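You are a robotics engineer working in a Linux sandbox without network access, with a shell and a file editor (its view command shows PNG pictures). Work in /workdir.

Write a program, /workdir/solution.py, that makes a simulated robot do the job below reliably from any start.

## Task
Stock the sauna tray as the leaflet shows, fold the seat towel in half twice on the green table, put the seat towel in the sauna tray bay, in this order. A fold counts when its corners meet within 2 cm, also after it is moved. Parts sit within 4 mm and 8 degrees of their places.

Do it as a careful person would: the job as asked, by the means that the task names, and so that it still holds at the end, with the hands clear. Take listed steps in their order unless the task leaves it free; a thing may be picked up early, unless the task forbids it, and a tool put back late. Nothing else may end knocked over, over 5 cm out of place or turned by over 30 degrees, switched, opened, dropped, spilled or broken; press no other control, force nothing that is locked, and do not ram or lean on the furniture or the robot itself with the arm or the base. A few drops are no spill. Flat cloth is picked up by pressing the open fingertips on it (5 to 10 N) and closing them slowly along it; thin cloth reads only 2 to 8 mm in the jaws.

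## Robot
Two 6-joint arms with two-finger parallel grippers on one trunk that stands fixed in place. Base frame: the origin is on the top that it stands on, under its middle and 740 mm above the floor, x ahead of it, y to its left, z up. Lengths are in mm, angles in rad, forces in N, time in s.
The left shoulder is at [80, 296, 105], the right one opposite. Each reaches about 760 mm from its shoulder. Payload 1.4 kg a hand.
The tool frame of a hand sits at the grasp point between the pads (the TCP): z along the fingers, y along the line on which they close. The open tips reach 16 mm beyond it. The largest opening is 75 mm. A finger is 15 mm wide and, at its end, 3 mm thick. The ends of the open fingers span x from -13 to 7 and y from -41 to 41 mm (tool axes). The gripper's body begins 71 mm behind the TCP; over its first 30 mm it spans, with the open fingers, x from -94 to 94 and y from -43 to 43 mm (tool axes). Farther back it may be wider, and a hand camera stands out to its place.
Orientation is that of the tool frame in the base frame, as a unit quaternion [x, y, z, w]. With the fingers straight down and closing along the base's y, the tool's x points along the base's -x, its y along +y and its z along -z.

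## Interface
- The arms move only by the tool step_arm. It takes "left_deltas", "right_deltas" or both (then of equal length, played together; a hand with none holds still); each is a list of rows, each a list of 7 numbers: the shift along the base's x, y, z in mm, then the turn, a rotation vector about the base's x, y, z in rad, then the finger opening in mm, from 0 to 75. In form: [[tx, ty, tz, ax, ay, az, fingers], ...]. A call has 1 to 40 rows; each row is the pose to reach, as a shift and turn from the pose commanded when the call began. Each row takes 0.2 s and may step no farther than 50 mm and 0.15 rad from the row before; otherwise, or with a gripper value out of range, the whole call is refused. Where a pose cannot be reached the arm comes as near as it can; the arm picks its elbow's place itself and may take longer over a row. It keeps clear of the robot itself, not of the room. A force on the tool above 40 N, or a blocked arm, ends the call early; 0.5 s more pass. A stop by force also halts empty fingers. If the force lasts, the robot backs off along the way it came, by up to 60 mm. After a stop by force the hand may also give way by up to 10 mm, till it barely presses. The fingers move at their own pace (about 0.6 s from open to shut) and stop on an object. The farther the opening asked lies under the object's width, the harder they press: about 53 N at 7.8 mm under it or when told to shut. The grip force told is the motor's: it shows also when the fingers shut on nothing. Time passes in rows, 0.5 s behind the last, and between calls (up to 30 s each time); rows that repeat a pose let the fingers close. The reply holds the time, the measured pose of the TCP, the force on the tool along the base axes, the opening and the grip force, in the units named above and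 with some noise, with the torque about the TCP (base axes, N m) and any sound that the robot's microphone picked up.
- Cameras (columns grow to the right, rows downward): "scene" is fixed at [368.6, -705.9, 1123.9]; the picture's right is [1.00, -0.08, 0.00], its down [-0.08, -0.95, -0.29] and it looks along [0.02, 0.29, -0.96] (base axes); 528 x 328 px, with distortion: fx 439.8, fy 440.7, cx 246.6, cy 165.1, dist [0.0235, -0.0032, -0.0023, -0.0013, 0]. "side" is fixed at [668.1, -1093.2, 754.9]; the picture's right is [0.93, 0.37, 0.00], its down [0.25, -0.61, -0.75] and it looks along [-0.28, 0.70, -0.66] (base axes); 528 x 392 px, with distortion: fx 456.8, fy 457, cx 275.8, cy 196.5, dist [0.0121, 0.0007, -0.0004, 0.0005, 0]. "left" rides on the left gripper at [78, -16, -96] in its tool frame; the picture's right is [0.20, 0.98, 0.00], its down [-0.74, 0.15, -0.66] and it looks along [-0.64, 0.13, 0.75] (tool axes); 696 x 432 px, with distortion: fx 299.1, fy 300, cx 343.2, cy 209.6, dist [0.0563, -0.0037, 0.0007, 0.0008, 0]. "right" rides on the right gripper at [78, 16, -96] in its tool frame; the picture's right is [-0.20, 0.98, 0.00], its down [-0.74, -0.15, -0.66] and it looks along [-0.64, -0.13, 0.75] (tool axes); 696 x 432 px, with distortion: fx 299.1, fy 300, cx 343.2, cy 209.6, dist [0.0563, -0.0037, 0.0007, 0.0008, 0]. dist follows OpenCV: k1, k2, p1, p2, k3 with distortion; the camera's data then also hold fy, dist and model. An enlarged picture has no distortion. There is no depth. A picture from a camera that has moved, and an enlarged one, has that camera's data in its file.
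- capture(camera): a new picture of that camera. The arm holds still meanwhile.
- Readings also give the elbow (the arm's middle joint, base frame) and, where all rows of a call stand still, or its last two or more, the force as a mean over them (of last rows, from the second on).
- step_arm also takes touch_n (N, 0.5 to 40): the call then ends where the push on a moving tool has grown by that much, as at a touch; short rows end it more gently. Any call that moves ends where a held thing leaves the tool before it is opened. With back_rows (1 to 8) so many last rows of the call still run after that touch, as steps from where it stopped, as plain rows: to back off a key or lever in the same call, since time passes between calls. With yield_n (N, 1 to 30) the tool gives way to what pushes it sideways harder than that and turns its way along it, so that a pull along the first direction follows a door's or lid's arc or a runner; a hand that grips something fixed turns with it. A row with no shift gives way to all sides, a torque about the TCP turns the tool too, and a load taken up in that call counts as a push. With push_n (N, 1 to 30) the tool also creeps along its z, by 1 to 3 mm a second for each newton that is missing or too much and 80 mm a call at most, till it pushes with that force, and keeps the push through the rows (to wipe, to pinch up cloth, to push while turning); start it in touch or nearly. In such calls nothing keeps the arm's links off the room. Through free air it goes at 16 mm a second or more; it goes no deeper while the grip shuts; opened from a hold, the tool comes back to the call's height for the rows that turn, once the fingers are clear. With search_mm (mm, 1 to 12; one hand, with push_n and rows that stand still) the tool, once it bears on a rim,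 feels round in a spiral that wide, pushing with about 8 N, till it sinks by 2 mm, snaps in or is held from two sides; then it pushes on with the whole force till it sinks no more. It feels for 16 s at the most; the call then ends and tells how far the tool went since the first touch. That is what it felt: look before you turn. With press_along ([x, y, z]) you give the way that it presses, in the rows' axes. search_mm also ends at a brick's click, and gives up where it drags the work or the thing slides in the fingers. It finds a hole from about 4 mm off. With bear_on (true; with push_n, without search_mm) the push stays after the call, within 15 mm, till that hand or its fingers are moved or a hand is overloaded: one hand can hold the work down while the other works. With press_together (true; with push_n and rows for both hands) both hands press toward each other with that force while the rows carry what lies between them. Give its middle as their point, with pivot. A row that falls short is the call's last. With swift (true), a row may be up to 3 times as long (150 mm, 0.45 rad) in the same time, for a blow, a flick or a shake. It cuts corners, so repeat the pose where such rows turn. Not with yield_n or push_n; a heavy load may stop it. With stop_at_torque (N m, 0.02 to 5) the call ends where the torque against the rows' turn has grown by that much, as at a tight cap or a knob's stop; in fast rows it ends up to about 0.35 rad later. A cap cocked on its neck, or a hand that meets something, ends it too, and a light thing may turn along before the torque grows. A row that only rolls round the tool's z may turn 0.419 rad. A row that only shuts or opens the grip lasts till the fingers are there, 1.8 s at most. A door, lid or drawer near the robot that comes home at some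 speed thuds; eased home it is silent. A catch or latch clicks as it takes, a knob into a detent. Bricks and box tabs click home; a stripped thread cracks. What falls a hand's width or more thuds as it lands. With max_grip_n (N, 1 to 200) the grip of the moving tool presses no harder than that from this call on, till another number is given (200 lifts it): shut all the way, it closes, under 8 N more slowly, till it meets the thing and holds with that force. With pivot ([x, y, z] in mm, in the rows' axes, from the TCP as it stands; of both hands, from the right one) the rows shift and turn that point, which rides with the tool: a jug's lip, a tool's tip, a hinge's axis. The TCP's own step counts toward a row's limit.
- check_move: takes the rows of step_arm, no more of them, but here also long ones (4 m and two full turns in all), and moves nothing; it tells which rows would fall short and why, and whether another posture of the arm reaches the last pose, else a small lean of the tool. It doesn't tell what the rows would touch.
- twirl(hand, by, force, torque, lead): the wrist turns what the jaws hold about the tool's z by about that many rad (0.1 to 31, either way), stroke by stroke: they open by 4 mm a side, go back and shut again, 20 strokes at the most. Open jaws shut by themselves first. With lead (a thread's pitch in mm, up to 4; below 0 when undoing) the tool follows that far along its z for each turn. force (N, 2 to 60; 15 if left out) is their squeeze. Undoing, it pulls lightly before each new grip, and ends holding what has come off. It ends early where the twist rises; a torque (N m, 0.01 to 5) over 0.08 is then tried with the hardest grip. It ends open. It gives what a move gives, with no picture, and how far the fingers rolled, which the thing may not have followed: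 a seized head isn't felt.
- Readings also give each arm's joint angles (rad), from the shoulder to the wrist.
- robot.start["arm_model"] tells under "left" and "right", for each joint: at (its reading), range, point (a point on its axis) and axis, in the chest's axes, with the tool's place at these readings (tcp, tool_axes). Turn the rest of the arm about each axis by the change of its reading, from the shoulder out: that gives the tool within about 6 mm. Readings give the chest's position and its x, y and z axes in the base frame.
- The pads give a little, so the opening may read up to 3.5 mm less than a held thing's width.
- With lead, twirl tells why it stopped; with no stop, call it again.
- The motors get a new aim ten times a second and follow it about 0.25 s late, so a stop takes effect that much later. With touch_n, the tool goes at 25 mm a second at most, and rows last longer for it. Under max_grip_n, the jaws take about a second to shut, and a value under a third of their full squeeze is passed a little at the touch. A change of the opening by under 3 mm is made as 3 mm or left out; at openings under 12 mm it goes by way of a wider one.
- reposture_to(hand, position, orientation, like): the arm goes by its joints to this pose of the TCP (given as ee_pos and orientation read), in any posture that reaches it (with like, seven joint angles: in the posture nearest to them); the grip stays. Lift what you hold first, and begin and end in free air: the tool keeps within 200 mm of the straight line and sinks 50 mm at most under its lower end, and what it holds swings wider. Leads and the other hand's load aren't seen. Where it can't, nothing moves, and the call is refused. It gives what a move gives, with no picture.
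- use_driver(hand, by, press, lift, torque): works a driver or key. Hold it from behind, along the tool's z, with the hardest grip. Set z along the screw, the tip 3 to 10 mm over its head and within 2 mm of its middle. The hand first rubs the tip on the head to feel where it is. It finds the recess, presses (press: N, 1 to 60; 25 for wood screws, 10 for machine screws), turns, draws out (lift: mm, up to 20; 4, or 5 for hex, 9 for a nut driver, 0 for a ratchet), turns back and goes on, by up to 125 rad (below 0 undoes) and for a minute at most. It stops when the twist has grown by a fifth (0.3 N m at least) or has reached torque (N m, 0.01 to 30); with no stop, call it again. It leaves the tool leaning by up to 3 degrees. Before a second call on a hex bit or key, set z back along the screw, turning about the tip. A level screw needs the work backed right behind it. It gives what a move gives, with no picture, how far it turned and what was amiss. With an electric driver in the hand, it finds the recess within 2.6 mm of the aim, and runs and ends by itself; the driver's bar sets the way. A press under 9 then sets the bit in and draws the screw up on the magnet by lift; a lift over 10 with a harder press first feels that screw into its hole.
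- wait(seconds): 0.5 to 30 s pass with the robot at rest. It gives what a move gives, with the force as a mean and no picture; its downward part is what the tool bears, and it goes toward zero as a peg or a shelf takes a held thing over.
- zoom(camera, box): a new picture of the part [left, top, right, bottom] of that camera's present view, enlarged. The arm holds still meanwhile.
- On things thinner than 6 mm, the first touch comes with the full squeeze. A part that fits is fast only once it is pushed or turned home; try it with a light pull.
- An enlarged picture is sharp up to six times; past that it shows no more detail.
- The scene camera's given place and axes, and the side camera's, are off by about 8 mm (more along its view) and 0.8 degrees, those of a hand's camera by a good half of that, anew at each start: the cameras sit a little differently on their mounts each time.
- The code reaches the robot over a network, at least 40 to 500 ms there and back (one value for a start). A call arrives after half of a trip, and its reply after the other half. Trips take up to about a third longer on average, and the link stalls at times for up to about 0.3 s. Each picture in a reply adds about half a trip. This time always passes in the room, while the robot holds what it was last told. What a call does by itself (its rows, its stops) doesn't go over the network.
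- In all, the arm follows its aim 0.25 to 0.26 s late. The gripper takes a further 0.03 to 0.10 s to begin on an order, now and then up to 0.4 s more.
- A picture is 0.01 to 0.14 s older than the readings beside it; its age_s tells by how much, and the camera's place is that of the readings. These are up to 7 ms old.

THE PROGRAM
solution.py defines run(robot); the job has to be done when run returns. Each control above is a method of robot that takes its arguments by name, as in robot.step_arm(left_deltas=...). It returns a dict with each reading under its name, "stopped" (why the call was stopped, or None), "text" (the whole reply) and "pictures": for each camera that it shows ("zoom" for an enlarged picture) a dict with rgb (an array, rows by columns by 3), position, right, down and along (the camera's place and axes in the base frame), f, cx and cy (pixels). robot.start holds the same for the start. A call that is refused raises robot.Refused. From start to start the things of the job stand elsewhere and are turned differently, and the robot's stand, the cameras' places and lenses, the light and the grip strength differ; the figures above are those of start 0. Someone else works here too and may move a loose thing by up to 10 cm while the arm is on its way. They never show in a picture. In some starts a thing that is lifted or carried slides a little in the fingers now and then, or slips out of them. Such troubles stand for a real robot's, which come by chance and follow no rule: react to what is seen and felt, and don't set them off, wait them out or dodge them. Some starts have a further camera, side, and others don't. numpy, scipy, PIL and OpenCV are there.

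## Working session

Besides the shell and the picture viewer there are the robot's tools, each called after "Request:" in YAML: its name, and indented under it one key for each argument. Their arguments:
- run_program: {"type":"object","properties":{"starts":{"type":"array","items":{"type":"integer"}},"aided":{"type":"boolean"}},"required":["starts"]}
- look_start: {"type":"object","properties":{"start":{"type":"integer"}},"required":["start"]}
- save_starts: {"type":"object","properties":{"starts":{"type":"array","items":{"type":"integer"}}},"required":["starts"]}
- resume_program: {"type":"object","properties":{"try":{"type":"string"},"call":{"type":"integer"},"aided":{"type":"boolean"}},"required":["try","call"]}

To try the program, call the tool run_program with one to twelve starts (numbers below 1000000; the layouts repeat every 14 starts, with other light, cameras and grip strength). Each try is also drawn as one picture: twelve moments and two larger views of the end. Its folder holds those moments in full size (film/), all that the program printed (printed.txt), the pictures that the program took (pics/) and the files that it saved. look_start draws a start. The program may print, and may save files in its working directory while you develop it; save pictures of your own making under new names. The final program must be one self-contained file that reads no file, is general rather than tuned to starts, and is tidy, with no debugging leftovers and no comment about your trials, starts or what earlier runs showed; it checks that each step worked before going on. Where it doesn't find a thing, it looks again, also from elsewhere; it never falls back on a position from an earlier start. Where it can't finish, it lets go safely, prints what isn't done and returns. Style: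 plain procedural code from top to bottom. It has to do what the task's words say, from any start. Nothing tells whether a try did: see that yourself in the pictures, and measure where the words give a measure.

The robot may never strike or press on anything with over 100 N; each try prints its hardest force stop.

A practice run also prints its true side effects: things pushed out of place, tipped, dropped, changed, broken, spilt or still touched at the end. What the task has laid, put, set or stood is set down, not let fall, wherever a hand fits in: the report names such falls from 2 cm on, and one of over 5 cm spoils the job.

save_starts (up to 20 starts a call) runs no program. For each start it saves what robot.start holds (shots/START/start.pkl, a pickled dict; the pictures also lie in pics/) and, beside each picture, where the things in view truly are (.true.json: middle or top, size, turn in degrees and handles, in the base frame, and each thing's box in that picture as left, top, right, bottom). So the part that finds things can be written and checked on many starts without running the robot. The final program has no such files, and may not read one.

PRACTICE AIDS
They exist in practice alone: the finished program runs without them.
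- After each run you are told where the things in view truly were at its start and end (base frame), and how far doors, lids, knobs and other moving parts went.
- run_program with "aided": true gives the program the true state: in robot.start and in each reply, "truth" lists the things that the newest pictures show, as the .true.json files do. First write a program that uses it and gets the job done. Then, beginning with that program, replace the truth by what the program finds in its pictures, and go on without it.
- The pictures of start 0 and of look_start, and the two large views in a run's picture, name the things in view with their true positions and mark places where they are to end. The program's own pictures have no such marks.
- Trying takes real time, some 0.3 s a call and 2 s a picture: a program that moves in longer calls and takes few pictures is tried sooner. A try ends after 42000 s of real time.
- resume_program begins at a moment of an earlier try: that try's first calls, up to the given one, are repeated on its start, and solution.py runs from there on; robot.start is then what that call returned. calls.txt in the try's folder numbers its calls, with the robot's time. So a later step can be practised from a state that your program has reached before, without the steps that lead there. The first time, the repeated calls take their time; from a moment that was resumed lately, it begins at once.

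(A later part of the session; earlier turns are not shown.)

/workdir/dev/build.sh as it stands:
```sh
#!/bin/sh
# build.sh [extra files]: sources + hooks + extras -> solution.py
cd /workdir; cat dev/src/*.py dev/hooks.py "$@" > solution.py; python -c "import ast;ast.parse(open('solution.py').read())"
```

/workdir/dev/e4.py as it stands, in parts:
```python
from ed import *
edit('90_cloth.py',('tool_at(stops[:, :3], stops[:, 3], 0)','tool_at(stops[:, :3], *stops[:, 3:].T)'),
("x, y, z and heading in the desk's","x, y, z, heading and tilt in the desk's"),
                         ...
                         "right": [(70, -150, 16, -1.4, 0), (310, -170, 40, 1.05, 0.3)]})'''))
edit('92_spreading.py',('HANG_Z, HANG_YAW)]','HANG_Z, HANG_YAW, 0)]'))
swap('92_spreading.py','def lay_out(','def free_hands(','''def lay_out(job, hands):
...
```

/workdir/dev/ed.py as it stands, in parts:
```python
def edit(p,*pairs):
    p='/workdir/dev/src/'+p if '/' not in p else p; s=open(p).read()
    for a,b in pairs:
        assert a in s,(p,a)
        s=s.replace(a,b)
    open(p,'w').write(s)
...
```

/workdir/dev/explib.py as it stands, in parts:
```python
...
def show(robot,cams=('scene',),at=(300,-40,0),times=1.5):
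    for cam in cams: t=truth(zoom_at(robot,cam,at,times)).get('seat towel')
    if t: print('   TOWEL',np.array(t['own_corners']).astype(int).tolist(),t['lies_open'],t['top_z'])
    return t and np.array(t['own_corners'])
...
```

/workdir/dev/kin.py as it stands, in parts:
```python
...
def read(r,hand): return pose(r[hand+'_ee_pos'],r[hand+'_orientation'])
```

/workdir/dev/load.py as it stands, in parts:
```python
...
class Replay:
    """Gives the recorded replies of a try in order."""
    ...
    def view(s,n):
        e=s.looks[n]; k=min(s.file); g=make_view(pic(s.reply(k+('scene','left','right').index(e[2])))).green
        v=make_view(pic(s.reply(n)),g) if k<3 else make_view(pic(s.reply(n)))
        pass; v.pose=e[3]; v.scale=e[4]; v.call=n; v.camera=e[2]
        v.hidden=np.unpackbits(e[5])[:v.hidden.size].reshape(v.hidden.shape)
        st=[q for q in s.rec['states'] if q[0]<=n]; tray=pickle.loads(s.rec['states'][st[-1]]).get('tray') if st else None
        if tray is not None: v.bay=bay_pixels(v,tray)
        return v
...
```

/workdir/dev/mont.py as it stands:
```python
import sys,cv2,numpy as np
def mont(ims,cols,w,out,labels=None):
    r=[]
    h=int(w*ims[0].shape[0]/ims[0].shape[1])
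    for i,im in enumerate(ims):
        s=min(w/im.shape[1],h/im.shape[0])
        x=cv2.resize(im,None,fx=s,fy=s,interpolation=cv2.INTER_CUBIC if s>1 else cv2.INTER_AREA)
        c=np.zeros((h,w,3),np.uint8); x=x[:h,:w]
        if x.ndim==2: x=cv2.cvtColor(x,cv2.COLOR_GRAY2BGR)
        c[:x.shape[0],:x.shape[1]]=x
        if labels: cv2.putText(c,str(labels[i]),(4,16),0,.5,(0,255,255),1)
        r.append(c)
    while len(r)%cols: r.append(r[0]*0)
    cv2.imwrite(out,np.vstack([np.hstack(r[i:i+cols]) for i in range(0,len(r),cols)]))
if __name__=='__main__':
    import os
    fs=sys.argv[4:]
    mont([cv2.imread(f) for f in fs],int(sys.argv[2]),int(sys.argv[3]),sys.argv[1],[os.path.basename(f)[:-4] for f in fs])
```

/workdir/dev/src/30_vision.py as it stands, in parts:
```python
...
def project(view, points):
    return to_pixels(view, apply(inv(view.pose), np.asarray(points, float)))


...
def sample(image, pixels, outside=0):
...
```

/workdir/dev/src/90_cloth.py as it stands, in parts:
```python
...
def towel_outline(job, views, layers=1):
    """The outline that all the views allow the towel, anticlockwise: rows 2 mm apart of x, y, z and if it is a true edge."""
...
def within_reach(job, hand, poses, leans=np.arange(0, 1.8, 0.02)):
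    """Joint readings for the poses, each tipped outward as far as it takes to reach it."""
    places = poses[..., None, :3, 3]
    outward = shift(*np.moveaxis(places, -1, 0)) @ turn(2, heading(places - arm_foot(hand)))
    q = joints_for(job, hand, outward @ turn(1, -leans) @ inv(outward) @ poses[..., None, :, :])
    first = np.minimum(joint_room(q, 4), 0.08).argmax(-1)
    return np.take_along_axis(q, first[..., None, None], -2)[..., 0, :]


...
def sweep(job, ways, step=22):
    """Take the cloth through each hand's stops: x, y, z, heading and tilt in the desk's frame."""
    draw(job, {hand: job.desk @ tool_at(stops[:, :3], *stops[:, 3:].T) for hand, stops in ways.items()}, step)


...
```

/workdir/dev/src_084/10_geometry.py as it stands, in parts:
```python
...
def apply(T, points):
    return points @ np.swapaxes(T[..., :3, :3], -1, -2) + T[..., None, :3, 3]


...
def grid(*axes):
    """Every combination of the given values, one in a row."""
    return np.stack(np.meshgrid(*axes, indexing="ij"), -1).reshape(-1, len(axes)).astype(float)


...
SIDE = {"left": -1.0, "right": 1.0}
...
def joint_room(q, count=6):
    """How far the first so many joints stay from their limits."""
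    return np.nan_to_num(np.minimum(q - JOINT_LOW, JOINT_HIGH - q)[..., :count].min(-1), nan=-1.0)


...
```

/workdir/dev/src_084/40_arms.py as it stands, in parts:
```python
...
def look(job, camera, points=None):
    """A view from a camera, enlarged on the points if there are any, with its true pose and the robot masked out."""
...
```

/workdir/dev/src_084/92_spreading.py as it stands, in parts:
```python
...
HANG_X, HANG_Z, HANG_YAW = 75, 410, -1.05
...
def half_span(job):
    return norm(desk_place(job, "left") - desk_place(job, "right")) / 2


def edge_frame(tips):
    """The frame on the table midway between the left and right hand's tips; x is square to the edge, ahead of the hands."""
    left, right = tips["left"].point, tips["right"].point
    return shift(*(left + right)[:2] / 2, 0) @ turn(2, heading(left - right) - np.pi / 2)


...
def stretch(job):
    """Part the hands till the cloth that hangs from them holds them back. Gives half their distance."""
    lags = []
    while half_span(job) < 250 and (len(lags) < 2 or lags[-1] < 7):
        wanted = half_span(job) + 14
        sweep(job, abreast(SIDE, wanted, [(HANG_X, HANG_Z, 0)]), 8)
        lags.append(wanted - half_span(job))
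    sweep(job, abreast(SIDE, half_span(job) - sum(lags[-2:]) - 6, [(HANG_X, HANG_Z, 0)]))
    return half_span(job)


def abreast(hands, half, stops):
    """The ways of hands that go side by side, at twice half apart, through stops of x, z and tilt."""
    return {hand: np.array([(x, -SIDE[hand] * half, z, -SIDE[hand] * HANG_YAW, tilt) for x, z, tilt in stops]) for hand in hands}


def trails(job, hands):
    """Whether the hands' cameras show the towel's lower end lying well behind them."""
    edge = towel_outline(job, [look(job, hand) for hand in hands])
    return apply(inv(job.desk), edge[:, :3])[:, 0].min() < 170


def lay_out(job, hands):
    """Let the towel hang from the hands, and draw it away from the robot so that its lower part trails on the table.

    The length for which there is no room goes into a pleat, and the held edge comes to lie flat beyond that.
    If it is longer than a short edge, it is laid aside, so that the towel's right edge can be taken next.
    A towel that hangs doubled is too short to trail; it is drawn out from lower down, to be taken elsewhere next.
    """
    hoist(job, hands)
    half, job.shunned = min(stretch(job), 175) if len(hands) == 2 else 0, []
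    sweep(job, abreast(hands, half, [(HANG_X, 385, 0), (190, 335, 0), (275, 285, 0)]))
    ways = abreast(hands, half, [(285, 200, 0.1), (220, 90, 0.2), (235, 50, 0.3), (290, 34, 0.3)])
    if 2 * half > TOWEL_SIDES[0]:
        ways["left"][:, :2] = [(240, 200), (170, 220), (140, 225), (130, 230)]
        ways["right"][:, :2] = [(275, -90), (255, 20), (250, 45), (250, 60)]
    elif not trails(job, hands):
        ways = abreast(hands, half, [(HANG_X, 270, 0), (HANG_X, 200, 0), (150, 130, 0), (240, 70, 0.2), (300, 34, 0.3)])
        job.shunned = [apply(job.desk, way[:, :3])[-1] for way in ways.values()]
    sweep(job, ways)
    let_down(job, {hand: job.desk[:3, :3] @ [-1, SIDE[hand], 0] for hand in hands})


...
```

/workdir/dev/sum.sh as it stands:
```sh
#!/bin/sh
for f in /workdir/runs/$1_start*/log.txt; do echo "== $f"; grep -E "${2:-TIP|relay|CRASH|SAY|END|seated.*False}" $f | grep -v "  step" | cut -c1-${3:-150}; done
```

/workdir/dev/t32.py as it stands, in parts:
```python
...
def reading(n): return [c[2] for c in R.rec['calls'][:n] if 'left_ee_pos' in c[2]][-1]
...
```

```bash
cd /workdir/dev && python - <<'EOF'
from ed import *
edit('90_cloth.py',('''    first = np.minimum(joint_room(q, 4), 0.08).argmax(-1)''','''    first = np.minimum(joint_room(q, 4), np.interp(places[..., 2], [250, 400], [0.08, 0.14])).argmax(-1)'''))
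edit('92_spreading.py',('''    lags = []
    while half_span(job) < 250 and (len(lags) < 2 or lags[-1] < 7):
        wanted = half_span(job) + 14
        sweep(job, abreast(SIDE, wanted, [(HANG_X, HANG_Z, 0)]), 8)
        lags.append(wanted - half_span(job))
''','''    lags, slack = [], pull(job)
    while half_span(job) < 250 and pull(job) < slack + 6 and (len(lags) < 2 or lags[-1] < 7):
        wanted = half_span(job) + 14
        sweep(job, abreast(SIDE, wanted, [(HANG_X, HANG_Z, 0)]), 8)
        lags.append(wanted - half_span(job))
'''),('''def edge_frame(tips):''','''def pull(job):
    """The force that draws the hands together."""
    return np.subtract(job.reading["right_force"], job.reading["left_force"]) @ job.desk[:3, 1] / 2


def edge_frame(tips):'''),('''    """Whether the hands' cameras show the towel's lower end lying well behind them."""
    edge = towel_outline(job, [look(job, hand) for hand in hands])
    return apply(inv(job.desk), edge[:, :3])[:, 0].min() < 170
''','''    """Whether the towel's lower end covers the table behind the hands, in its full width."""
    places = apply(job.desk, grid(np.arange(160, 241, 10), np.arange(-120, 121, 10), [0]))
    return sum(sample(np.float32(view.bare), project(view, places)).mean() for view in (look(job, hand) for hand in hands)) < 0.15
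'''),('''    elif not trails(job, hands):''','''    elif half < 125 or not trails(job, hands):'''))
EOF
cat t127.py | head -40; cat t132.py | head -30; ls t1[0-9][0-9].py | tail -60 | tr '\n' ' '; grep -l "lay_out\|hoist" t1*.py
```

```text
exec(open('/workdir/dev/t123.py').read().split("src=open")[0])
rng=np.random.default_rng(0)
for d in sorted(glob.glob('/workdir/runs/07[07]*/rec.pkl')):
    if d[23:26] not in ('145','147','148','149','152','153','159','163'): continue
    j=pickle.loads(list(pickle.load(open(d,'rb'))['states'].values())[-1]); job.fixtures.update({k:j['fixtures'][k] for k in ('wall','leaflet')})
    t=time.time(); place_frames(job); t=time.time()-t; out=[]
    for dx,dy,da in ((0,0,0),(14,14,0),(-14,-14,0),(14,-14,0),(-14,14,0),(0,0,0.06),(0,0,-0.06)):
        B=job.bench@shift(dx+170,dy,0)@turn(2,da)@shift(-170,0,0); edge=rect(B,343,192,2); edge[:,:3]+=B[:3,1]*96
        job.reading=keep; job.room=job.pair=99
        for h in SIDE: job.arms[h].opening=44
        try: second_fold(job,corners_of(edge,B,-1),corners_of(edge,B,1)); out.append('%3.0f/%3.0f'%(job.room,distance(np.c_[edge[:,:3],0*edge[:,0]],[job.fixtures['leaflet']])))
        except Trouble as e: out.append(''.join(w[:2] for w in str(e).split()[:6]))
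    print(d[23:26],'%.1fs'%t,to_vector(job.bench)[[0,1,5]],to_vector(job.desk)[[0,1,5]],' | '.join(out))
exec(open('/workdir/dev/t123.py').read().split("src=open")[0])
def sight_corners(job,frame,end,corners,layers):
    corners.update(corners_of(rect(frame@OFF,200,335,1),frame,-1))
for d in sorted(glob.glob('/workdir/runs/07[07]*/rec.pkl')):
    if d[23:26] not in ('145','147','149','159','163'): continue
    j=pickle.loads(list(pickle.load(open(d,'rb'))['states'].values())[-1]); job.fixtures.update({k:j['fixtures'][k] for k in ('wall','leaflet')})
    place_frames(job); out=[]
    for dx,dy,da in ((0,0,0),(18,18,0),(-18,-18,0),(18,-18,0),(-18,18,0),(0,0,0.08),(0,0,-0.08)):
        OFF=shift(-16+dx,-15+dy,0)@turn(2,0.06+da); B=job.desk@shift(110,0,0); edge=rect(B,200,335,1)
        job.reading=keep; job.room=job.pair=99
        for h in SIDE: job.arms[h].opening=44
        try: first_fold(job,corners_of(edge,B,-1)); out.append('%3.0f/%3.0f'%(job.room,job.pair))
        except Trouble as e: out.append(''.join(w[:2] for w in str(e).split()[:6]))
    print(d[23:26],to_vector(job.bench)[[0,1,5]],' | '.join(out))
t100.py t101.py t102.py t103.py t104.py t105.py t106.py t107.py t108.py t109.py t110.py t111.py t112.py t113.py t114.py t115.py t116.py t117.py t118.py t119.py t120.py t121.py t122.py t123.py t124.py t125.py t126.py t127.py t128.py t129.py t130.py t131.py t132.py t133.py t134.py t135.py t136.py t137.py t138.py t140.py t141.py t142.py t143.py t144.py t145.py t146.py t147.py t148.py t149.py t150.py t151.py t152.py t153.py t154.py t155.py t156.py t157.py t158.py 
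```

```bash
cd /workdir/dev && sed -i 's/def sight_corners(job,frame,end,corners,layers)/def sight_corners(job,frame,corners)/' t132.py && (timeout 280 python t127.py > ../tmp/a0.txt 2>&1 & timeout 280 python t132.py > ../tmp/a1.txt 2>&1; wait; cat ../tmp/a0.txt ../tmp/a1.txt); cd ..; sh dev/build.sh dev/xlib.py; cd dev; python names.py
```

```text
145 0.7s [136.  -96.   -0.3] [ 150.  -120.     0.2]   4/ 11 |   7/ -1 |   0/ 25 | norofothlear |   4/ 25 |  12/ 15 |  -0/  6
147 0.4s [ 144.  -112.    -0.4] [ 150.  -120.     0.2]  16/ 30 |  14/ 16 |   9/ 43 |  10/ 16 |  20/ 43 |  12/ 34 |  20/ 25
148 0.4s [ 128.   -104.     -0.45] [ 140.  -120.     0.2]  17/ 36 |  19/ 22 |   4/ 50 |  10/ 22 |   5/ 50 |  14/ 40 |  20/ 31
149 0.4s [ 136.  -104.    -0.4] [ 150.  -120.     0.2]  18/ 38 |   5/ 24 |  10/ 52 |  13/ 24 |  10/ 52 |  14/ 41 |  16/ 34
152 0.4s [136.  -88.   -0.4] [ 150.  -120.     0.2]  18/ 32 |  13/ 18 |   6/ 46 |  12/ 18 |   9/ 46 |  16/ 37 |  16/ 26
153 0.4s [ 144.  -104.    -0.4] [ 150.  -120.     0.2]  18/142 |  25/128 |  16/156 |  16/128 |  18/156 |  15/145 |  24/138
159 0.2s [136.  -96.   -0.3] [ 150.  -120.     0.2]   3/ 16 |  -1/  3 |   2/ 30 | norofothlear |   4/ 30 |  11/ 21 |  -1/ 11
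163 0.2s [ 136.  -104.    -0.4] [ 150.  -120.     0.2]  18/ 39 |  15/ 25 |  10/ 53 |  10/ 25 |  10/ 53 |  15/ 43 |  12/ 34
145 [136.  -96.   -0.3]   6/ 53 |  -2/ 71 |  16/ 36 |  10/ 58 | -17/ 49 |  -7/ 37 |  20/ 70
147 [ 144.  -112.    -0.4]  25/ 50 |  18/ 67 |  25/ 32 |  18/ 55 |   2/ 45 |  12/ 34 |  25/ 67
149 [ 136.  -104.    -0.4]  18/ 56 |  11/ 73 |  20/ 38 |  13/ 61 |  -6/ 52 |   4/ 41 |  20/ 72
159 [136.  -96.   -0.3]   6/ 53 |  -2/ 71 |  16/ 36 |  22/ 58 | -17/ 49 |  -7/ 37 |  20/ 70
163 [ 136.  -104.    -0.4]  18/ 56 |  11/ 73 |  20/ 38 |  20/ 61 |  -6/ 52 |   4/ 41 |  20/ 72
unused ['run'] twice ['i'] lines 2648
```

Request:
run_program:
  starts: [188,190,192,193,194,200,201]
  aided: true

```text
start 188: the program ran to its end; ended at 999 s after 518 calls; force stops 0; side effects: none; picture: runs/085_start188/film.png
truly, at the start (base frame, mm): tar shampoo bottle middle [371.0, -255.0, 57.0], turned -62.0 degrees; lotion bottle middle [395.0, -372.0, 52.0], turned 45.0 degrees; birch scent bottle middle [248.0, -354.0, 49.0], turned -20.0 degrees; sauna honey bottle middle [198.0, -441.0, 40.0], turned 47.0 degrees; tar soap bar middle [298.0, -384.0, 35.0], turned 28.0 degrees; sauna sand timer middle [476.0, -253.0, 9.0], turned -35.0 degrees; nail brush middle [330.0, -333.0, 43.0], turned -30.0 degrees; pumice stone middle [159.0, -283.0, 38.0], turned -147.0 degrees; seat towel middle [230.0, -108.0, 20.0], its own corners [[192.0, -101.0, 3.0], [103.0, -118.0, 4.0], [221.0, -235.0, 4.0], [339.0, 27.0, 3.0]], 32% lying open; green table top [375.0, -191.0, 0.0], turned -45.0 degrees; sauna tray bay top [541.0, -463.0, 5.0], turned -45.0 degrees; sauna tray middle [502.0, -502.0, 15.0], turned -45.0 degrees; leaflet middle [778.0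, -270.0, 133.0], turned -44.0 degrees
truly, at the end (base frame, mm): tar shampoo bottle middle [466.0, -674.0, 63.0], turned -107.0 degrees; lotion bottle middle [332.0, -538.0, 58.0], turned 15.0 degrees; birch scent bottle middle [420.0, -630.0, 55.0], turned 24.0 degrees; sauna honey bottle middle [376.0, -586.0, 46.0], turned 107.0 degrees; tar soap bar middle [506.0, -627.0, 41.0], turned -45.0 degrees; sauna sand timer middle [459.0, -581.0, 71.0], turned -45.0 degrees; nail brush middle [417.0, -541.0, 49.0], turned -46.0 degrees; pumice stone middle [373.0, -496.0, 44.0], turned 135.0 degrees; seat towel middle [539.0, -459.0, 18.0], its own corners [[538.0, -589.0, 15.0], [547.0, -584.0, 12.0], [537.0, -580.0, 9.0], [528.0, -578.0, 28.0]], 27% lying open; green table top [375.0, -191.0, 0.0], turned -45.0 degrees; sauna tray bay top [541.0, -463.0, 5.0], turned -45.0 degrees
The tray is stocked, and the folded towel lies in its bay.
518 t998 END cpu 136 rss 556 8

start 190: the program ran to its end; ended at 1294 s after 615 calls; force stops 0; side effects: none; picture: runs/085_start190/film.png
truly, at the start (base frame, mm): tar shampoo bottle middle [317.0, -431.0, 57.0], turned 14.0 degrees; lotion bottle middle [381.0, -381.0, 52.0], turned -130.0 degrees; birch scent bottle middle [232.0, -488.0, 49.0], turned -176.0 degrees; sauna honey bottle middle [282.0, -367.0, 40.0], turned -59.0 degrees; tar soap bar middle [173.0, -437.0, 35.0], turned 120.0 degrees; sauna sand timer middle [458.0, -277.0, 9.0], turned -51.0 degrees; nail brush middle [403.0, -198.0, 43.0], turned -158.0 degrees; pumice stone middle [154.0, -278.0, 38.0], turned 53.0 degrees; seat towel middle [223.0, -124.0, 20.0], its own corners [[189.0, -124.0, 3.0], [96.0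, -152.0, 8.0], [230.0, -249.0, 3.0], [311.0, 32.0, 3.0]], 31% lying open; green table top [375.0, -191.0, 0.0], turned -45.0 degrees; sauna tray bay top [541.0, -463.0, 5.0], turned -45.0 degrees; sauna tray middle [502.0, -502.0, 15.0], turned -45.0 degrees; leaflet middle [717.0, -275.0, 133.0], turned -43.0 degrees
truly, at the end (base frame, mm): tar shampoo bottle middle [467.0, -677.0, 63.0], turned 16.0 degrees; lotion bottle middle [332.0, -539.0, 58.0], turned -160.0 degrees; birch scent bottle middle [421.0, -629.0, 55.0], turned 153.0 degrees; sauna honey bottle middle [377.0, -585.0, 46.0], turned -134.0 degrees; tar soap bar middle [506.0, -627.0, 41.0], turned -45.0 degrees; sauna sand timer middle [458.0, -582.0, 71.0], turned -46.0 degrees; nail brush middle [417.0, -541.0, 49.0], turned -46.0 degrees; pumice stone middle [374.0, -495.0, 44.0], turned 135.0 degrees; seat towel middle [533.0, -462.0, 18.0], its own corners [[536.0, -592.0, 15.0], [550.0, -585.0, 13.0], [542.0, -578.0, 9.0], [529.0, -583.0, 25.0]], 27% lying open; green table top [375.0, -191.0, 0.0], turned -45.0 degrees; sauna tray bay top [541.0, -463.0, 5.0], turned -45.0 degrees
Trying again: the nail brush has slid in the fingers.
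Trying again: the sand timer slipped in the fingers.
The tray is stocked, and the folded towel lies in its bay.
615 t1292 END cpu 142 rss 485 8

start 192: the program ran to its end; ended at 1015 s after 504 calls; force stops 0; side effects: none; picture: runs/085_start192/film.png
truly, at the start (base frame, mm): tar shampoo bottle middle [376.0, -264.0, 57.0], turned 66.0 degrees; lotion bottle middle [357.0, -399.0, 52.0], turned -63.0 degrees; birch scent bottle middle [216.0, -346.0, 49.0], turned -41.0 degrees; sauna honey bottle middle [273.0, -443.0, 40.0], turned 39.0 degrees; tar soap bar middle [231.0, -405.0, 35.0], turned 30.0 degrees; sauna sand timer middle [463.0, -269.0, 9.0], turned -42.0 degrees; nail brush middle [391.0, -353.0, 43.0], turned 93.0 degrees; pumice stone middle [172.0, -389.0, 38.0], turned 58.0 degrees; seat towel middle [230.0, -118.0, 22.0], its own corners [[203.0, -99.0, 3.0], [110.0, -88.0, 5.0], [171.0, -218.0, 5.0], [370.0, -20.0, 3.0]], 29% lying open; green table top [375.0, -191.0, 0.0], turned -45.0 degrees; sauna tray bay top [541.0, -463.0, 5.0], turned -45.0 degrees; sauna tray middle [502.0, -502.0, 15.0], turned -45.0 degrees
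truly, at the end (base frame, mm): tar shampoo bottle middle [466.0, -675.0, 63.0], turned 35.0 degrees; lotion bottle middle [332.0, -538.0, 58.0], turned -93.0 degrees; birch scent bottle middle [421.0, -629.0, 55.0], turned 19.0 degrees; sauna honey bottle middle [376.0, -583.0, 46.0], turned 54.0 degrees; tar soap bar middle [505.0, -629.0, 41.0], turned -45.0 degrees; sauna sand timer middle [459.0, -583.0, 71.0], turned -46.0 degrees; nail brush middle [417.0, -541.0, 49.0], turned -45.0 degrees; pumice stone middle [372.0, -496.0, 44.0], turned 135.0 degrees; seat towel middle [537.0, -464.0, 18.0], its own corners [[535.0, -593.0, 19.0], [541.0, -590.0, 14.0], [534.0, -585.0, 9.0], [527.0, -582.0, 26.0]], 26% lying open; green table top [375.0, -191.0, 0.0], turned -45.0 degrees; sauna tray bay top [541.0, -463.0, 5.0], turned -45.0 degrees
The tray is stocked, and the folded towel lies in its bay.
504 t1014 END cpu 101 rss 430 8

start 193: the program ran to its end; ended at 1025 s after 535 calls; force stops 0; side effects: none; picture: runs/085_start193/film.png
truly, at the start (base frame, mm): tar shampoo bottle middle [280.0, -460.0, 57.0], turned -133.0 degrees; lotion bottle middle [419.0, -204.0, 52.0], turned -52.0 degrees; birch scent bottle middle [304.0, -328.0, 49.0], turned 95.0 degrees; sauna honey bottle middle [175.0, -342.0, 40.0], turned 51.0 degrees; tar soap bar middle [350.0, -264.0, 35.0], turned -135.0 degrees; sauna sand timer middle [374.0, -346.0, 9.0], turned -49.0 degrees; nail brush middle [199.0, -427.0, 43.0], turned -88.0 degrees; pumice stone middle [234.0, -389.0, 38.0], turned -64.0 degrees; seat towel middle [276.0, -142.0, 21.0], its own corners [[243.0, -131.0, 3.0], [152.0, -144.0, 4.0], [249.0, -253.0, 4.0], [352.0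, -19.0, 3.0]], 28% lying open; green table top [375.0, -191.0, 0.0], turned -45.0 degrees; sauna tray bay top [541.0, -463.0, 5.0], turned -45.0 degrees; sauna tray middle [502.0, -502.0, 15.0], turned -45.0 degrees
truly, at the end (base frame, mm): tar shampoo bottle middle [466.0, -675.0, 63.0], turned -146.0 degrees; lotion bottle middle [331.0, -538.0, 58.0], turned -114.0 degrees; birch scent bottle middle [421.0, -630.0, 55.0], turned -72.0 degrees; sauna honey bottle middle [376.0, -586.0, 46.0], turned -40.0 degrees; tar soap bar middle [506.0, -628.0, 41.0], turned 135.0 degrees; sauna sand timer middle [460.0, -582.0, 71.0], turned -45.0 degrees; nail brush middle [419.0, -541.0, 49.0], turned -45.0 degrees; pumice stone middle [374.0, -497.0, 44.0], turned -45.0 degrees; seat towel middle [524.0, -457.0, 18.0], its own corners [[540.0, -578.0, 30.0], [544.0, -574.0, 9.0], [554.0, -576.0, 12.0], [540.0, -581.0, 18.0]], 26% lying open; green table top [375.0, -191.0, 0.0], turned -45.0 degrees; sauna tray bay top [541.0, -463.0, 5.0], turned -45.0 degrees
The tray is stocked, and the folded towel lies in its bay.
535 t1024 END cpu 97 rss 419 8

start 194: the program ran to its end; ended at 1277 s after 602 calls; force stops 0; side effects: none; picture: runs/085_start194/film.png
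truly, at the start (base frame, mm): tar shampoo bottle middle [381.0, -262.0, 57.0], turned -43.0 degrees; lotion bottle middle [256.0, -347.0, 52.0], turned -31.0 degrees; birch scent bottle middle [262.0, -477.0, 49.0], turned -61.0 degrees; sauna honey bottle middle [157.0, -282.0, 40.0], turned -98.0 degrees; tar soap bar middle [334.0, -365.0, 35.0], turned -176.0 degrees; sauna sand timer middle [437.0, -307.0, 9.0], turned -49.0 degrees; nail brush middle [402.0, -199.0, 43.0], turned -82.0 degrees; pumice stone middle [128.0, -384.0, 38.0], turned 112.0 degrees; seat towel middle [240.0, -164.0, 21.0], its own corners [[210.0, -152.0, 3.0], [114.0, -163.0, 6.0], [216.0, -281.0, 4.0], [318.0, -46.0, 3.0]], 28% lying open; green table top [375.0, -191.0, 0.0], turned -45.0 degrees; sauna tray bay top [541.0, -463.0, 5.0], turned -45.0 degrees; sauna tray middle [502.0, -502.0, 15.0], turned -45.0 degrees; leaflet middle [726.0, -233.0, 133.0], turned -46.0 degrees
truly, at the end (base frame, mm): tar shampoo bottle middle [466.0, -676.0, 63.0], turned -74.0 degrees; lotion bottle middle [331.0, -539.0, 58.0], turned -61.0 degrees; birch scent bottle middle [423.0, -630.0, 55.0], turned -164.0 degrees; sauna honey bottle middle [377.0, -587.0, 46.0], turned -38.0 degrees; tar soap bar middle [506.0, -629.0, 41.0], turned 135.0 degrees; sauna sand timer middle [460.0, -582.0, 71.0], turned -45.0 degrees; nail brush middle [419.0, -540.0, 49.0], turned -45.0 degrees; pumice stone middle [374.0, -497.0, 44.0], turned 135.0 degrees; seat towel middle [536.0, -463.0, 18.0], its own corners [[541.0, -590.0, 19.0], [544.0, -588.0, 14.0], [537.0, -581.0, 9.0], [533.0, -583.0, 30.0]], 26% lying open; green table top [375.0, -191.0, 0.0], turned -45.0 degrees; sauna tray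 bay top [542.0, -463.0, 5.0], turned -45.0 degrees
Trying again: the hand has no way to take the honey bottle where it was.
Trying again: the hand has no way to take the honey bottle where it was.
Trying again: the hand has no way to take the honey bottle where it was.
The tray is stocked, and the folded towel lies in its bay.
602 t1276 END cpu 244 rss 609 8

start 200: the program ran to its end; ended at 1045 s after 556 calls; force stops 0; side effects: none; picture: runs/085_start200/film.png
truly, at the start (base frame, mm): tar shampoo bottle middle [276.0, -354.0, 57.0], turned 41.0 degrees; lotion bottle middle [181.0, -398.0, 52.0], turned 44.0 degrees; birch scent bottle middle [251.0, -510.0, 49.0], turned -149.0 degrees; sauna honey bottle middle [205.0, -336.0, 40.0], turned -26.0 degrees; tar soap bar middle [345.0, -394.0, 35.0], turned 67.0 degrees; sauna sand timer middle [434.0, -319.0, 9.0], turned -55.0 degrees; nail brush middle [361.0, -245.0, 43.0], turned -32.0 degrees; pumice stone middle [414.0, -196.0, 38.0], turned -63.0 degrees; seat towel middle [245.0, -123.0, 20.0], its own corners [[211.0, -122.0, 3.0], [119.0, -150.0, 8.0], [253.0, -246.0, 3.0], [328.0, 33.0, 3.0]], 31% lying open; green table top [375.0, -191.0, 0.0], turned -45.0 degrees; sauna tray bay top [541.0, -463.0, 5.0], turned -45.0 degrees; sauna tray middle [502.0, -502.0, 15.0], turned -45.0 degrees; leaflet middle [789.0, -281.0, 133.0], turned -49.0 degrees
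truly, at the end (base frame, mm): tar shampoo bottle middle [466.0, -676.0, 63.0], turned 52.0 degrees; lotion bottle middle [332.0, -538.0, 58.0], turned 58.0 degrees; birch scent bottle middle [422.0, -629.0, 55.0], turned 152.0 degrees; sauna honey bottle middle [378.0, -584.0, 46.0], turned 154.0 degrees; tar soap bar middle [504.0, -629.0, 41.0], turned 135.0 degrees; sauna sand timer middle [458.0, -582.0, 71.0], turned -45.0 degrees; nail brush middle [418.0, -542.0, 49.0], turned -45.0 degrees; pumice stone middle [372.0, -496.0, 44.0], turned 135.0 degrees; seat towel middle [535.0, -456.0, 18.0], its own corners [[540.0, -583.0, 17.0], [543.0, -581.0, 9.0], [545.0, -569.0, 9.0], [527.0, -578.0, 25.0]], 26% lying open; green table top [375.0, -191.0, 0.0], turned -45.0 degrees; sauna tray bay top [541.0, -463.0, 5.0], turned -45.0 degrees
Trying again: the pumice stone is no longer where it was.
Trying again: the pumice stone has slid in the fingers.
The tray is stocked, and the folded towel lies in its bay.
556 t1044 END cpu 127 rss 464 8

start 201: the program ran to its end; ended at 2152 s after 970 calls; force stops 0; side effects: none; picture: runs/085_start201/film.png
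truly, at the start (base frame, mm): tar shampoo bottle middle [388.0, -264.0, 57.0], turned -25.0 degrees; lotion bottle middle [365.0, -385.0, 52.0], turned -46.0 degrees; birch scent bottle middle [437.0, -216.0, 49.0], turned 81.0 degrees; sauna honey bottle middle [242.0, -450.0, 40.0], turned 152.0 degrees; tar soap bar middle [311.0, -420.0, 35.0], turned -40.0 degrees; sauna sand timer middle [450.0, -310.0, 9.0], turned -46.0 degrees; nail brush middle [344.0, -304.0, 43.0], turned 30.0 degrees; pumice stone middle [219.0, -338.0, 38.0], turned 52.0 degrees; seat towel middle [266.0, -129.0, 20.0], its own corners [[229.0, -116.0, 3.0], [138.0, -130.0, 7.0], [237.0, -246.0, 4.0], [341.0, -3.0, 3.0]], 28% lying open; green table top [375.0, -191.0, 0.0], turned -45.0 degrees; sauna tray bay top [541.0, -463.0, 5.0], turned -45.0 degrees; sauna tray middle [502.0, -502.0, 15.0], turned -45.0 degrees
truly, at the end (base frame, mm): tar shampoo bottle middle [467.0, -677.0, 63.0], turned -54.0 degrees; lotion bottle middle [331.0, -537.0, 58.0], turned -73.0 degrees; birch scent bottle middle [422.0, -629.0, 55.0], turned -174.0 degrees; sauna honey bottle middle [376.0, -583.0, 46.0], turned -162.0 degrees; tar soap bar middle [506.0, -627.0, 41.0], turned -46.0 degrees; sauna sand timer middle [459.0, -580.0, 71.0], turned -45.0 degrees; nail brush middle [418.0, -540.0, 49.0], turned -46.0 degrees; pumice stone middle [373.0, -495.0, 44.0], turned -45.0 degrees; seat towel middle [528.0, -459.0, 18.0], its own corners [[534.0, -583.0, 27.0], [537.0, -578.0, 9.0], [551.0, -581.0, 13.0], [535.0, -586.0, 12.0]], 27% lying open; green table top [375.0, -191.0, 0.0], turned -45.0 degrees; sauna tray bay top [541.0, -463.0, 5.0], turned -45.0 degrees
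Trying again: the towel would not lie flat.
The tray is stocked, and the folded towel lies in its bay.
970 t2151 END cpu 136 rss 503 8
```

```bash
cd /workdir; cp -r dev/src dev/src_085; sh dev/sum.sh 085 "SAY|CRASH|END|STACK|SIDES|STRETCH [0-9]|CHOSE" 130; cat dev/trk.py; python dev/trk.py 085_start188 085_start190 085_start192 085_start193 085_start194 085_start200 085_start201
```

```text
== /workdir/runs/085_start188/log.txt
341 t659 CHOSE {'left': '339 24', 'right': '223 -237'}
388 t745 STRETCH 321
443 t849 SIDES 343 339 202 188
443 t849 STACK fold1 top-bottom near 11 -3 8 far 13 5 4
485 t937 SIDES 165 165 201 193
485 t937 STACK fold2 -3 3 3 | 9 7 6 | 4 -6 10 | -10 -3 23 max 21
507 t980 STACK prepat -3 2 9 | 8 6 13 | 5 -4 15 | -10 -4 29 max 20
517 t998 STACK bay -2 2 9 | 8 6 12 | 5 -4 15 | -10 -3 28 max 20
518 t998 SAY The tray is stocked, and the folded towel lies in its bay.
518 t998 END cpu 136 rss 556 8
== /workdir/runs/085_start190/log.txt
98 t205 SAY Trying again: the nail brush has slid in the fingers.
228 t478 SAY Trying again: the sand timer slipped in the fingers.
443 t914 CHOSE {'left': '312 33', 'right': '235 -251'}
485 t1005 STRETCH 318
539 t1123 SIDES 323 341 200 192
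539 t1123 STACK fold1 top-bottom near 13 -3 3 far 0 0 0
584 t1226 SIDES 151 167 194 205
584 t1226 STACK fold2 9 7 3 | -3 3 3 | 3 -6 12 | -9 -5 24 max 22
605 t1273 STACK prepat -2 7 9 | 8 7 13 | 4 -7 14 | -9 -6 26 max 21
614 t1292 STACK bay -3 7 9 | 8 7 13 | 3 -8 15 | -8 -6 25 max 21
615 t1292 SAY The tray is stocked, and the folded towel lies in its bay.
615 t1292 END cpu 142 rss 485 8
== /workdir/runs/085_start192/log.txt
321 t644 CHOSE {'left': '372 -23', 'right': '179 -214'}
371 t743 STRETCH 319
431 t856 SIDES 342 348 198 199
431 t856 STACK fold1 top-bottom near 13 -2 7 far 12 4 4
473 t951 SIDES 165 175 192 203
473 t951 STACK fold2 -2 3 3 | 8 7 6 | 4 -5 11 | -9 -5 25 max 20
494 t995 STACK prepat -2 2 9 | 6 3 15 | 5 -3 19 | -9 -1 26 max 15
503 t1014 STACK bay -2 2 9 | 7 3 14 | 4 -3 19 | -9 -1 26 max 16
504 t1014 SAY The tray is stocked, and the folded towel lies in its bay.
504 t1014 END cpu 101 rss 430 8
== /workdir/runs/085_start193/log.txt
289 t544 CHOSE {'left': '355 -27', 'right': '254 -254'}
339 t640 STRETCH 321
356 t680 CHOSE {'left': '304 129', 'right': '293 -203'}
401 t768 STRETCH 286
459 t875 SIDES 331 339 201 199
459 t875 STACK fold1 top-bottom near 15 3 10 far 8 3 5
505 t964 SIDES 162 175 199 194
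505 t964 STACK fold2 -2 1 3 | 8 3 8 | 1 -2 17 | -7 -2 29 max 16
526 t1007 STACK prepat -3 2 9 | 6 7 12 | -1 -5 18 | -2 -3 30 max 15
534 t1024 STACK bay -3 2 9 | 6 8 12 | -1 -6 18 | -3 -4 30 max 15
535 t1024 SAY The tray is stocked, and the folded towel lies in its bay.
535 t1024 END cpu 97 rss 419 8
== /workdir/runs/085_start194/log.txt
265 t537 SAY Trying again: the hand has no way to take the honey bottle where it was.
280 t600 SAY Trying again: the hand has no way to take the honey bottle where it was.
310 t672 SAY Trying again: the hand has no way to take the honey bottle where it was.
422 t910 CHOSE {'left': '315 -47', 'right': '220 -282'}
472 t1009 STRETCH 324
526 t1118 SIDES 340 343 200 195
526 t1118 STACK fold1 top-bottom near 12 3 12 far 9 0 5
569 t1210 SIDES 157 174 215 193
569 t1210 STACK fold2 -2 4 3 | 7 4 8 | 4 -5 12 | -9 -2 27 max 17
592 t1258 STACK prepat -4 2 9 | 5 2 14 | 5 -2 19 | -6 -2 30 max 12
601 t1276 STACK bay -4 2 9 | 5 2 14 | 5 -2 19 | -6 -2 30 max 12
602 t1276 SAY The tray is stocked, and the folded towel lies in its bay.
602 t1276 END cpu 244 rss 609 8
== /workdir/runs/085_start200/log.txt
59 t112 SAY Trying again: the pumice stone is no longer where it was.
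105 t174 SAY Trying again: the pumice stone has slid in the fingers.
376 t690 CHOSE {'left': '329 28', 'right': '255 -251'}
423 t778 STRETCH 314
477 t883 SIDES 341 326 197 194
477 t883 STACK fold1 top-bottom near 9 2 5 far 11 4 1
525 t981 SIDES 156 172 200 200
525 t981 STACK fold2 -3 1 3 | 8 4 5 | 5 -3 13 | -9 -2 25 max 18
546 t1026 STACK prepat 6 1 9 | -2 11 9 | 5 -3 17 | -9 -9 25 max 21
555 t1044 STACK bay 5 1 9 | -2 11 9 | 5 -3 17 | -8 -8 25 max 20
556 t1044 SAY The tray is stocked, and the folded towel lies in its bay.
556 t1044 END cpu 127 rss 464 8
== /workdir/runs/085_start201/log.txt
322 t686 CHOSE {'left': '341 1', 'right': '243 -243'}
371 t789 STRETCH 307
389 t838 CHOSE {'left': '210 -19', 'right': '265 -282'}
437 t938 STRETCH 278
455 t988 CHOSE {'left': '267 131', 'right': '327 -205'}
498 t1082 STRETCH 324
516 t1131 CHOSE {'left': '235 -0', 'right': '282 -267'}
558 t1223 STRETCH 270
576 t1273 CHOSE {'left': '227 100', 'right': '363 -212'}
619 t1366 STRETCH 304
637 t1415 CHOSE {'left': '229 7', 'right': '327 -243'}
686 t1516 STRETCH 256
703 t1563 CHOSE {'left': '431 113', 'right': '458 -178'}
775 t1710 STRETCH 301
783 t1728 SAY Trying again: the towel would not lie flat.
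793 t1759 CHOSE {'left': '503 39', 'right': '397 -251'}
839 t1859 STRETCH 291
894 t1980 SIDES 339 347 198 195
894 t1980 STACK fold1 top-bottom near 17 -5 9 far 8 3 4
938 t2082 SIDES 155 176 201 200
938 t2082 STACK fold2 -1 4 3 | 9 7 8 | 0 -6 8 | -8 -5 24 max 22
960 t2131 STACK prepat -4 1 9 | 0 -6 12 | 8 9 13 | -3 -4 27 max 17
969 t2151 STACK bay -4 1 9 | -0 -6 12 | 7 9 13 | -3 -4 27 max 17
970 t2151 SAY The tray is stocked, and the folded towel lies in its bay.
970 t2151 END cpu 136 rss 503 8
# trk.py RUN...: the true corners L1..L4 through the second fold, in the strip's frame (origin: L1 before the fold)
exec(open('/workdir/dev/load.py').read())
for name in sys.argv[1:]:
    R=Replay(name); log=open(R.folder+'/log.txt').read().split('\n')
    n0=[int(l.split()[0]) for l in log if 'SECOND_FOLD' in l][-1]; n1=([int(l.split()[0]) for l in log if 'STOW' in l]+[len(R.rec['calls'])])[0]
    job=R.job(n0); F=None; last=None; print(name)
    for n in range(n0,n1+1):
        t=R.truth(n).get('seat towel')
        if not t or not R.rec['calls'][n-1][2]['pictures']: continue
        C=np.array(t['own_corners'])
        if F is None:
            b=apply(inv(job.bench),C); o=np.argsort(b[:,0]); near=o[:2][np.argsort(b[o[:2],2])]; far=o[2:]
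            L1=[i for i in far if (i-near[0])%2][0]; L2=[i for i in far if i!=L1][0]; order=[L1,L2,near[1],near[0]]
            F=shift(*C[L1,:2],0)@turn(2,heading(C[L1]-C[near[0]]))
        c=apply(inv(F),C[order]); job.reading=[c_[2] for c_ in R.rec['calls'][:n] if 'left_ee_pos' in c_[2]][-1]
        tip=(inv(F)@tool_now(job,'right')@shift(0,0,16))[:3,3]
        if last is None or abs(c-last).max()>1.5: print(n,' | '.join('%4.0f %3.0f %2.0f'%tuple(x) for x in c),' tip %4.0f %3.0f %2.0f'%tuple(tip),'gap',gap(job,'left'),gap(job,'right'))
        last=c
        for e in R.rec['events']:
            if e[0]=='corner' and e[1]==n and n0<n<n1-2: print('     seen',apply(inv(F),e[2].point[None])[0,:2].round(),e[2].square)
085_start188
443    0  -0  3 |   13   5  7 | -318  -3 17 | -329  -0  9  tip -448 -537 321 gap 44.1 44.3
     seen [-336.  187.] True
454   -1  -0  3 |   11   5  7 | -322   2 16 | -333   6  9  tip -448 -537 321 gap 4.6 44.3
459   -1  -0  3 |   11   5  7 | -322   2 14 | -333   6  9  tip -329  19 51 gap 4.4 75.0
     seen [-335.    4.] True
466   -9  -5  3 |    4  -1  7 | -312  10 30 | -312  25  3  tip -291  35  7 gap 4.4 6.9
470   -9  -5  3 |    4  -1  7 |  -68  -2 91 |  -90  18 65  tip  -72  29 61 gap 4.4 6.3
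472   -9  -5  3 |    4  -1  7 |  -46  -8 68 |  -70  12 42  tip  -53  22 37 gap 4.4 6.3
474   -8  -4  3 |    4  -1  7 |  -40  -6 59 |  -67  12 33  tip  -49  22 28 gap 4.4 6.3
484   -8  -4  3 |    4  -1  6 |   -2 -14 10 |  -15 -11 23  tip -447 -538 321 gap 44.3 26.0
085_start190
539    0   0  3 |   15   5  3 | -316  -4 13 | -329  -0 10  tip -485 -531 321 gap 44.2 44.2
     seen [-335.  193.] True
550   -1  -0  3 |   13   5  3 | -320   2 13 | -334   7 10  tip -486 -531 322 gap 4.7 44.2
     seen [-336.    5.] True
564   -7  -5  3 |    4  -1  3 | -308   7 31 | -308  17  4  tip -293  35  8 gap 4.7 6.2
568   -7  -5  3 |    4  -1  3 |  -64  -1 90 |  -80   9 64  tip  -68  28 60 gap 4.4 6.0
571   -7  -5  3 |    4  -1  3 |  -48  -6 65 |  -63   4 39  tip  -52  23 35 gap 4.4 6.0
573   -6  -4  3 |    5  -0  3 |  -43  -6 59 |  -59   3 32  tip  -48  21 28 gap 4.4 6.0
576   -6  -4  3 |    4  -1  3 |  -46  -9 59 |  -62  -0 32  tip  -50  18 28 gap 43.7 6.0
583   -6  -4  3 |    7  -1  3 |   -0 -14 12 |  -13 -12 24  tip -485 -529 322 gap 43.7 26.5
085_start192
431    0  -0  3 |   12   4  7 | -317  -2 15 | -330  -0  8  tip -448 -563 334 gap 44.2 44.4
     seen [-335.  190.] True
441    0  -0  3 |   11   4  7 | -321   3 14 | -334   7  8  tip -448 -563 334 gap 4.6 44.4
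     seen [-336.    8.] True
454   -6  -3  3 |    3   0  7 | -310   9 29 | -310  23  4  tip -291  36  7 gap 4.5 6.6
458   -6  -3  3 |    4   1  7 |  -56  -5 90 |  -80  12 66  tip  -64  26 62 gap 4.5 6.0
460   -6  -3  3 |    4   1  8 |  -41  -4 64 |  -66  12 39  tip  -50  27 35 gap 4.5 6.0
462   -5  -2  3 |    5   2  7 |  -37  -3 59 |  -63  12 34  tip  -48  26 30 gap 4.5 6.0
465   -5  -2  3 |    5   2  7 |  -38  -5 59 |  -65  11 34  tip  -49  25 30 gap 44.1 6.0
472   -5  -2  3 |    5   2  6 |    1  -9 11 |  -12 -10 25  tip -450 -559 329 gap 44.1 26.6
085_start193
459    0   0  3 |    7   3  8 | -319   4 13 | -334   0  3  tip -435 -545 310 gap 44.1 43.8
     seen [-332.  197.] True
473   -1  -0  3 |    7   3  8 | -322  10 13 | -336   5  3  tip -435 -545 310 gap 4.8 43.8
     seen [-336.    2.] True
486   -8  -3  3 |    1  -1  8 | -301  21 36 | -297  18  8  tip -292  33  6 gap 4.8 6.0
490   -7  -3  3 |    1  -1  8 |  -72   8 92 |  -79   7 64  tip  -71  21 59 gap 4.8 5.7
492   -7  -3  3 |    1  -1  8 |  -54   8 69 |  -60   7 42  tip  -52  21 36 gap 4.8 5.7
494   -8  -4  3 |    2  -2  8 |  -50   9 62 |  -56   7 35  tip  -48  21 29 gap 4.8 5.7
504   -8  -4  3 |    2  -2  8 |   -6  -8 17 |  -13  -7 29  tip -434 -545 311 gap 44.4 25.5
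085_start194
526    0  -0  3 |    9   0  8 | -322   3 15 | -333  -0  3  tip -459 -565 325 gap 44.4 44.4
     seen [-330.  197.] True
536   -2   0  3 |    7   1  8 | -326  11 14 | -337   9  3  tip -459 -565 325 gap 4.5 44.4
     seen [-339.   10.] True
550  -10  -4  3 |   -2  -4  8 | -305  14 35 | -299  20  6  tip -295  39  7 gap 4.4 6.2
554  -10  -4  3 |   -2  -4  8 |  -67  -1 92 |  -77   8 64  tip  -67  25 60 gap 4.3 5.9
556  -10  -4  3 |   -2  -4  8 |  -51  -3 69 |  -63   7 41  tip  -52  23 36 gap 4.2 5.9
558  -10  -4  3 |   -2  -4  8 |  -46  -4 61 |  -59   5 33  tip  -49  22 28 gap 4.3 5.9
568  -10  -4  3 |   -2  -4  8 |   -5 -13 12 |  -18 -10 27  tip -459 -564 324 gap 44.3 26.2
085_start200
477    0  -0  3 |   12   3  4 | -318   1 14 | -327  -0  9  tip -445 -552 307 gap 43.9 44.4
     seen [-331.  195.] True
490   -1  -0  3 |   10   4  4 | -322   8 13 | -331   7  9  tip -445 -551 307 gap 4.6 44.4
     seen [-331.    3.] True
505   -7  -3  3 |    1  -1  4 | -298  12 37 | -292  18  8  tip -288  34  8 gap 4.6 6.5
509   -7  -3  3 |    1  -1  4 |  -83  -1 92 |  -91   8 65  tip  -83  22 60 gap 4.6 6.2
512   -7  -3  3 |    1  -1  4 |  -50   3 68 |  -59  11 40  tip  -50  26 35 gap 4.6 6.2
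514   -7  -4  3 |    2  -1  4 |  -45   1 62 |  -54  10 34  tip  -45  24 29 gap 4.6 6.2
524   -7  -5  3 |    4  -2  5 |    1  -8 13 |  -13  -7 25  tip -449 -549 307 gap 43.4 26.2
085_start201
894    0   0  4 |    8   3  8 | -319  -4 17 | -336  -0  8  tip -452 -529 313 gap 43.9 44.4
     seen [-340.  187.] True
905   -2  -2  4 |    8   2  8 | -323   2 17 | -340   4  7  tip -452 -530 312 gap 4.6 44.4
     seen [-340.   11.] True
918   -8  -5  4 |    2  -2  8 | -292  15 39 | -310  27  6  tip -292  44 11 gap 4.3 6.0
922   -8  -5  4 |    2  -2  8 |  -56  -4 88 |  -85   3 64  tip  -67  22 59 gap 4.3 6.0
925   -8  -5  4 |    3  -1  8 |  -41  -3 66 |  -69   4 42  tip  -51  23 37 gap 4.3 6.0
927   -8  -5  4 |    3  -1  8 |  -37  -4 58 |  -66   3 34  tip  -49  23 29 gap 4.3 6.0
937   -8  -5  3 |    3  -1  8 |   -6 -14  8 |  -15 -14 24  tip -452 -530 310 gap 44.2 25.9
```

```bash
cd /workdir; cat > dev/show.py <<'EOF'
# show.py cols width RUN:n,n ... raw pictures
exec(open('/workdir/dev/load.py').read())
ims=[];labs=[]
for a in sys.argv[3:]:
    name,ns=a.split(':'); R=Replay(name)
    for n in map(int,ns.split(',')):
        n=min(k for k in R.file if k>=n); ims.append(cv2.imread(R.file[n])); labs.append(name[9:]+' %d'%n)
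mont(ims,int(sys.argv[1]),int(sys.argv[2]),'/workdir/tmp/m.png',labs)
EOF
grep -E "TOOK|GRIP|PEEK|prepat|CLOSER|LOWER" runs/085_start188/log.txt | tail -16 | cut -c1-120; python dev/show.py 3 660 085_start188:466,470,474,476,485,488,497,507,517
```

```text
422 t806 TOOK right [1] -17 2 2 gap 2.5
436 t835 GRIP right [1 2] -18 2 1 | -3 -20 30 gap 2.3
447 t857 CLOSER
454 t868 TOOK left []  gap 4.6
459 t882 CLOSER
466 t894 TOOK right [0 3] 18 13 -17 | 9 21 12 gap 6.9
470 t906 LOWER 447 -249
472 t910 LOWER 447 -249
474 t915 GRIP right [0 1 2 3] 21 -8 -20 | 23 -55 29 | 28 -44 33 | 10 18 10 gap 6.3
477 t919 LOWER 447 -248
486 t937 PEEK  TRUE 438 -259 10 | 448 -249 6 | 436 -248 3 | 427 -251 23 open 0.28
492 t949 CLOSER
499 t961 TOOK right [0 1 2 3] -43 -10 2 | -42 -16 17 | -28 -12 25 | -31 1 -32 gap 11.8
504 t976 GRIP right [0 1 2 3] -39 -6 4 | -34 -19 21 | -22 -12 30 | -28 -0 -31 gap 10.5
507 t980 STACK prepat -3 2 9 | 8 6 13 | 5 -4 15 | -10 -4 29 max 20
517 t998 PEEK  TRUE 538 -589 15 | 547 -584 12 | 537 -580 9 | 528 -578 28 open 0.27
```

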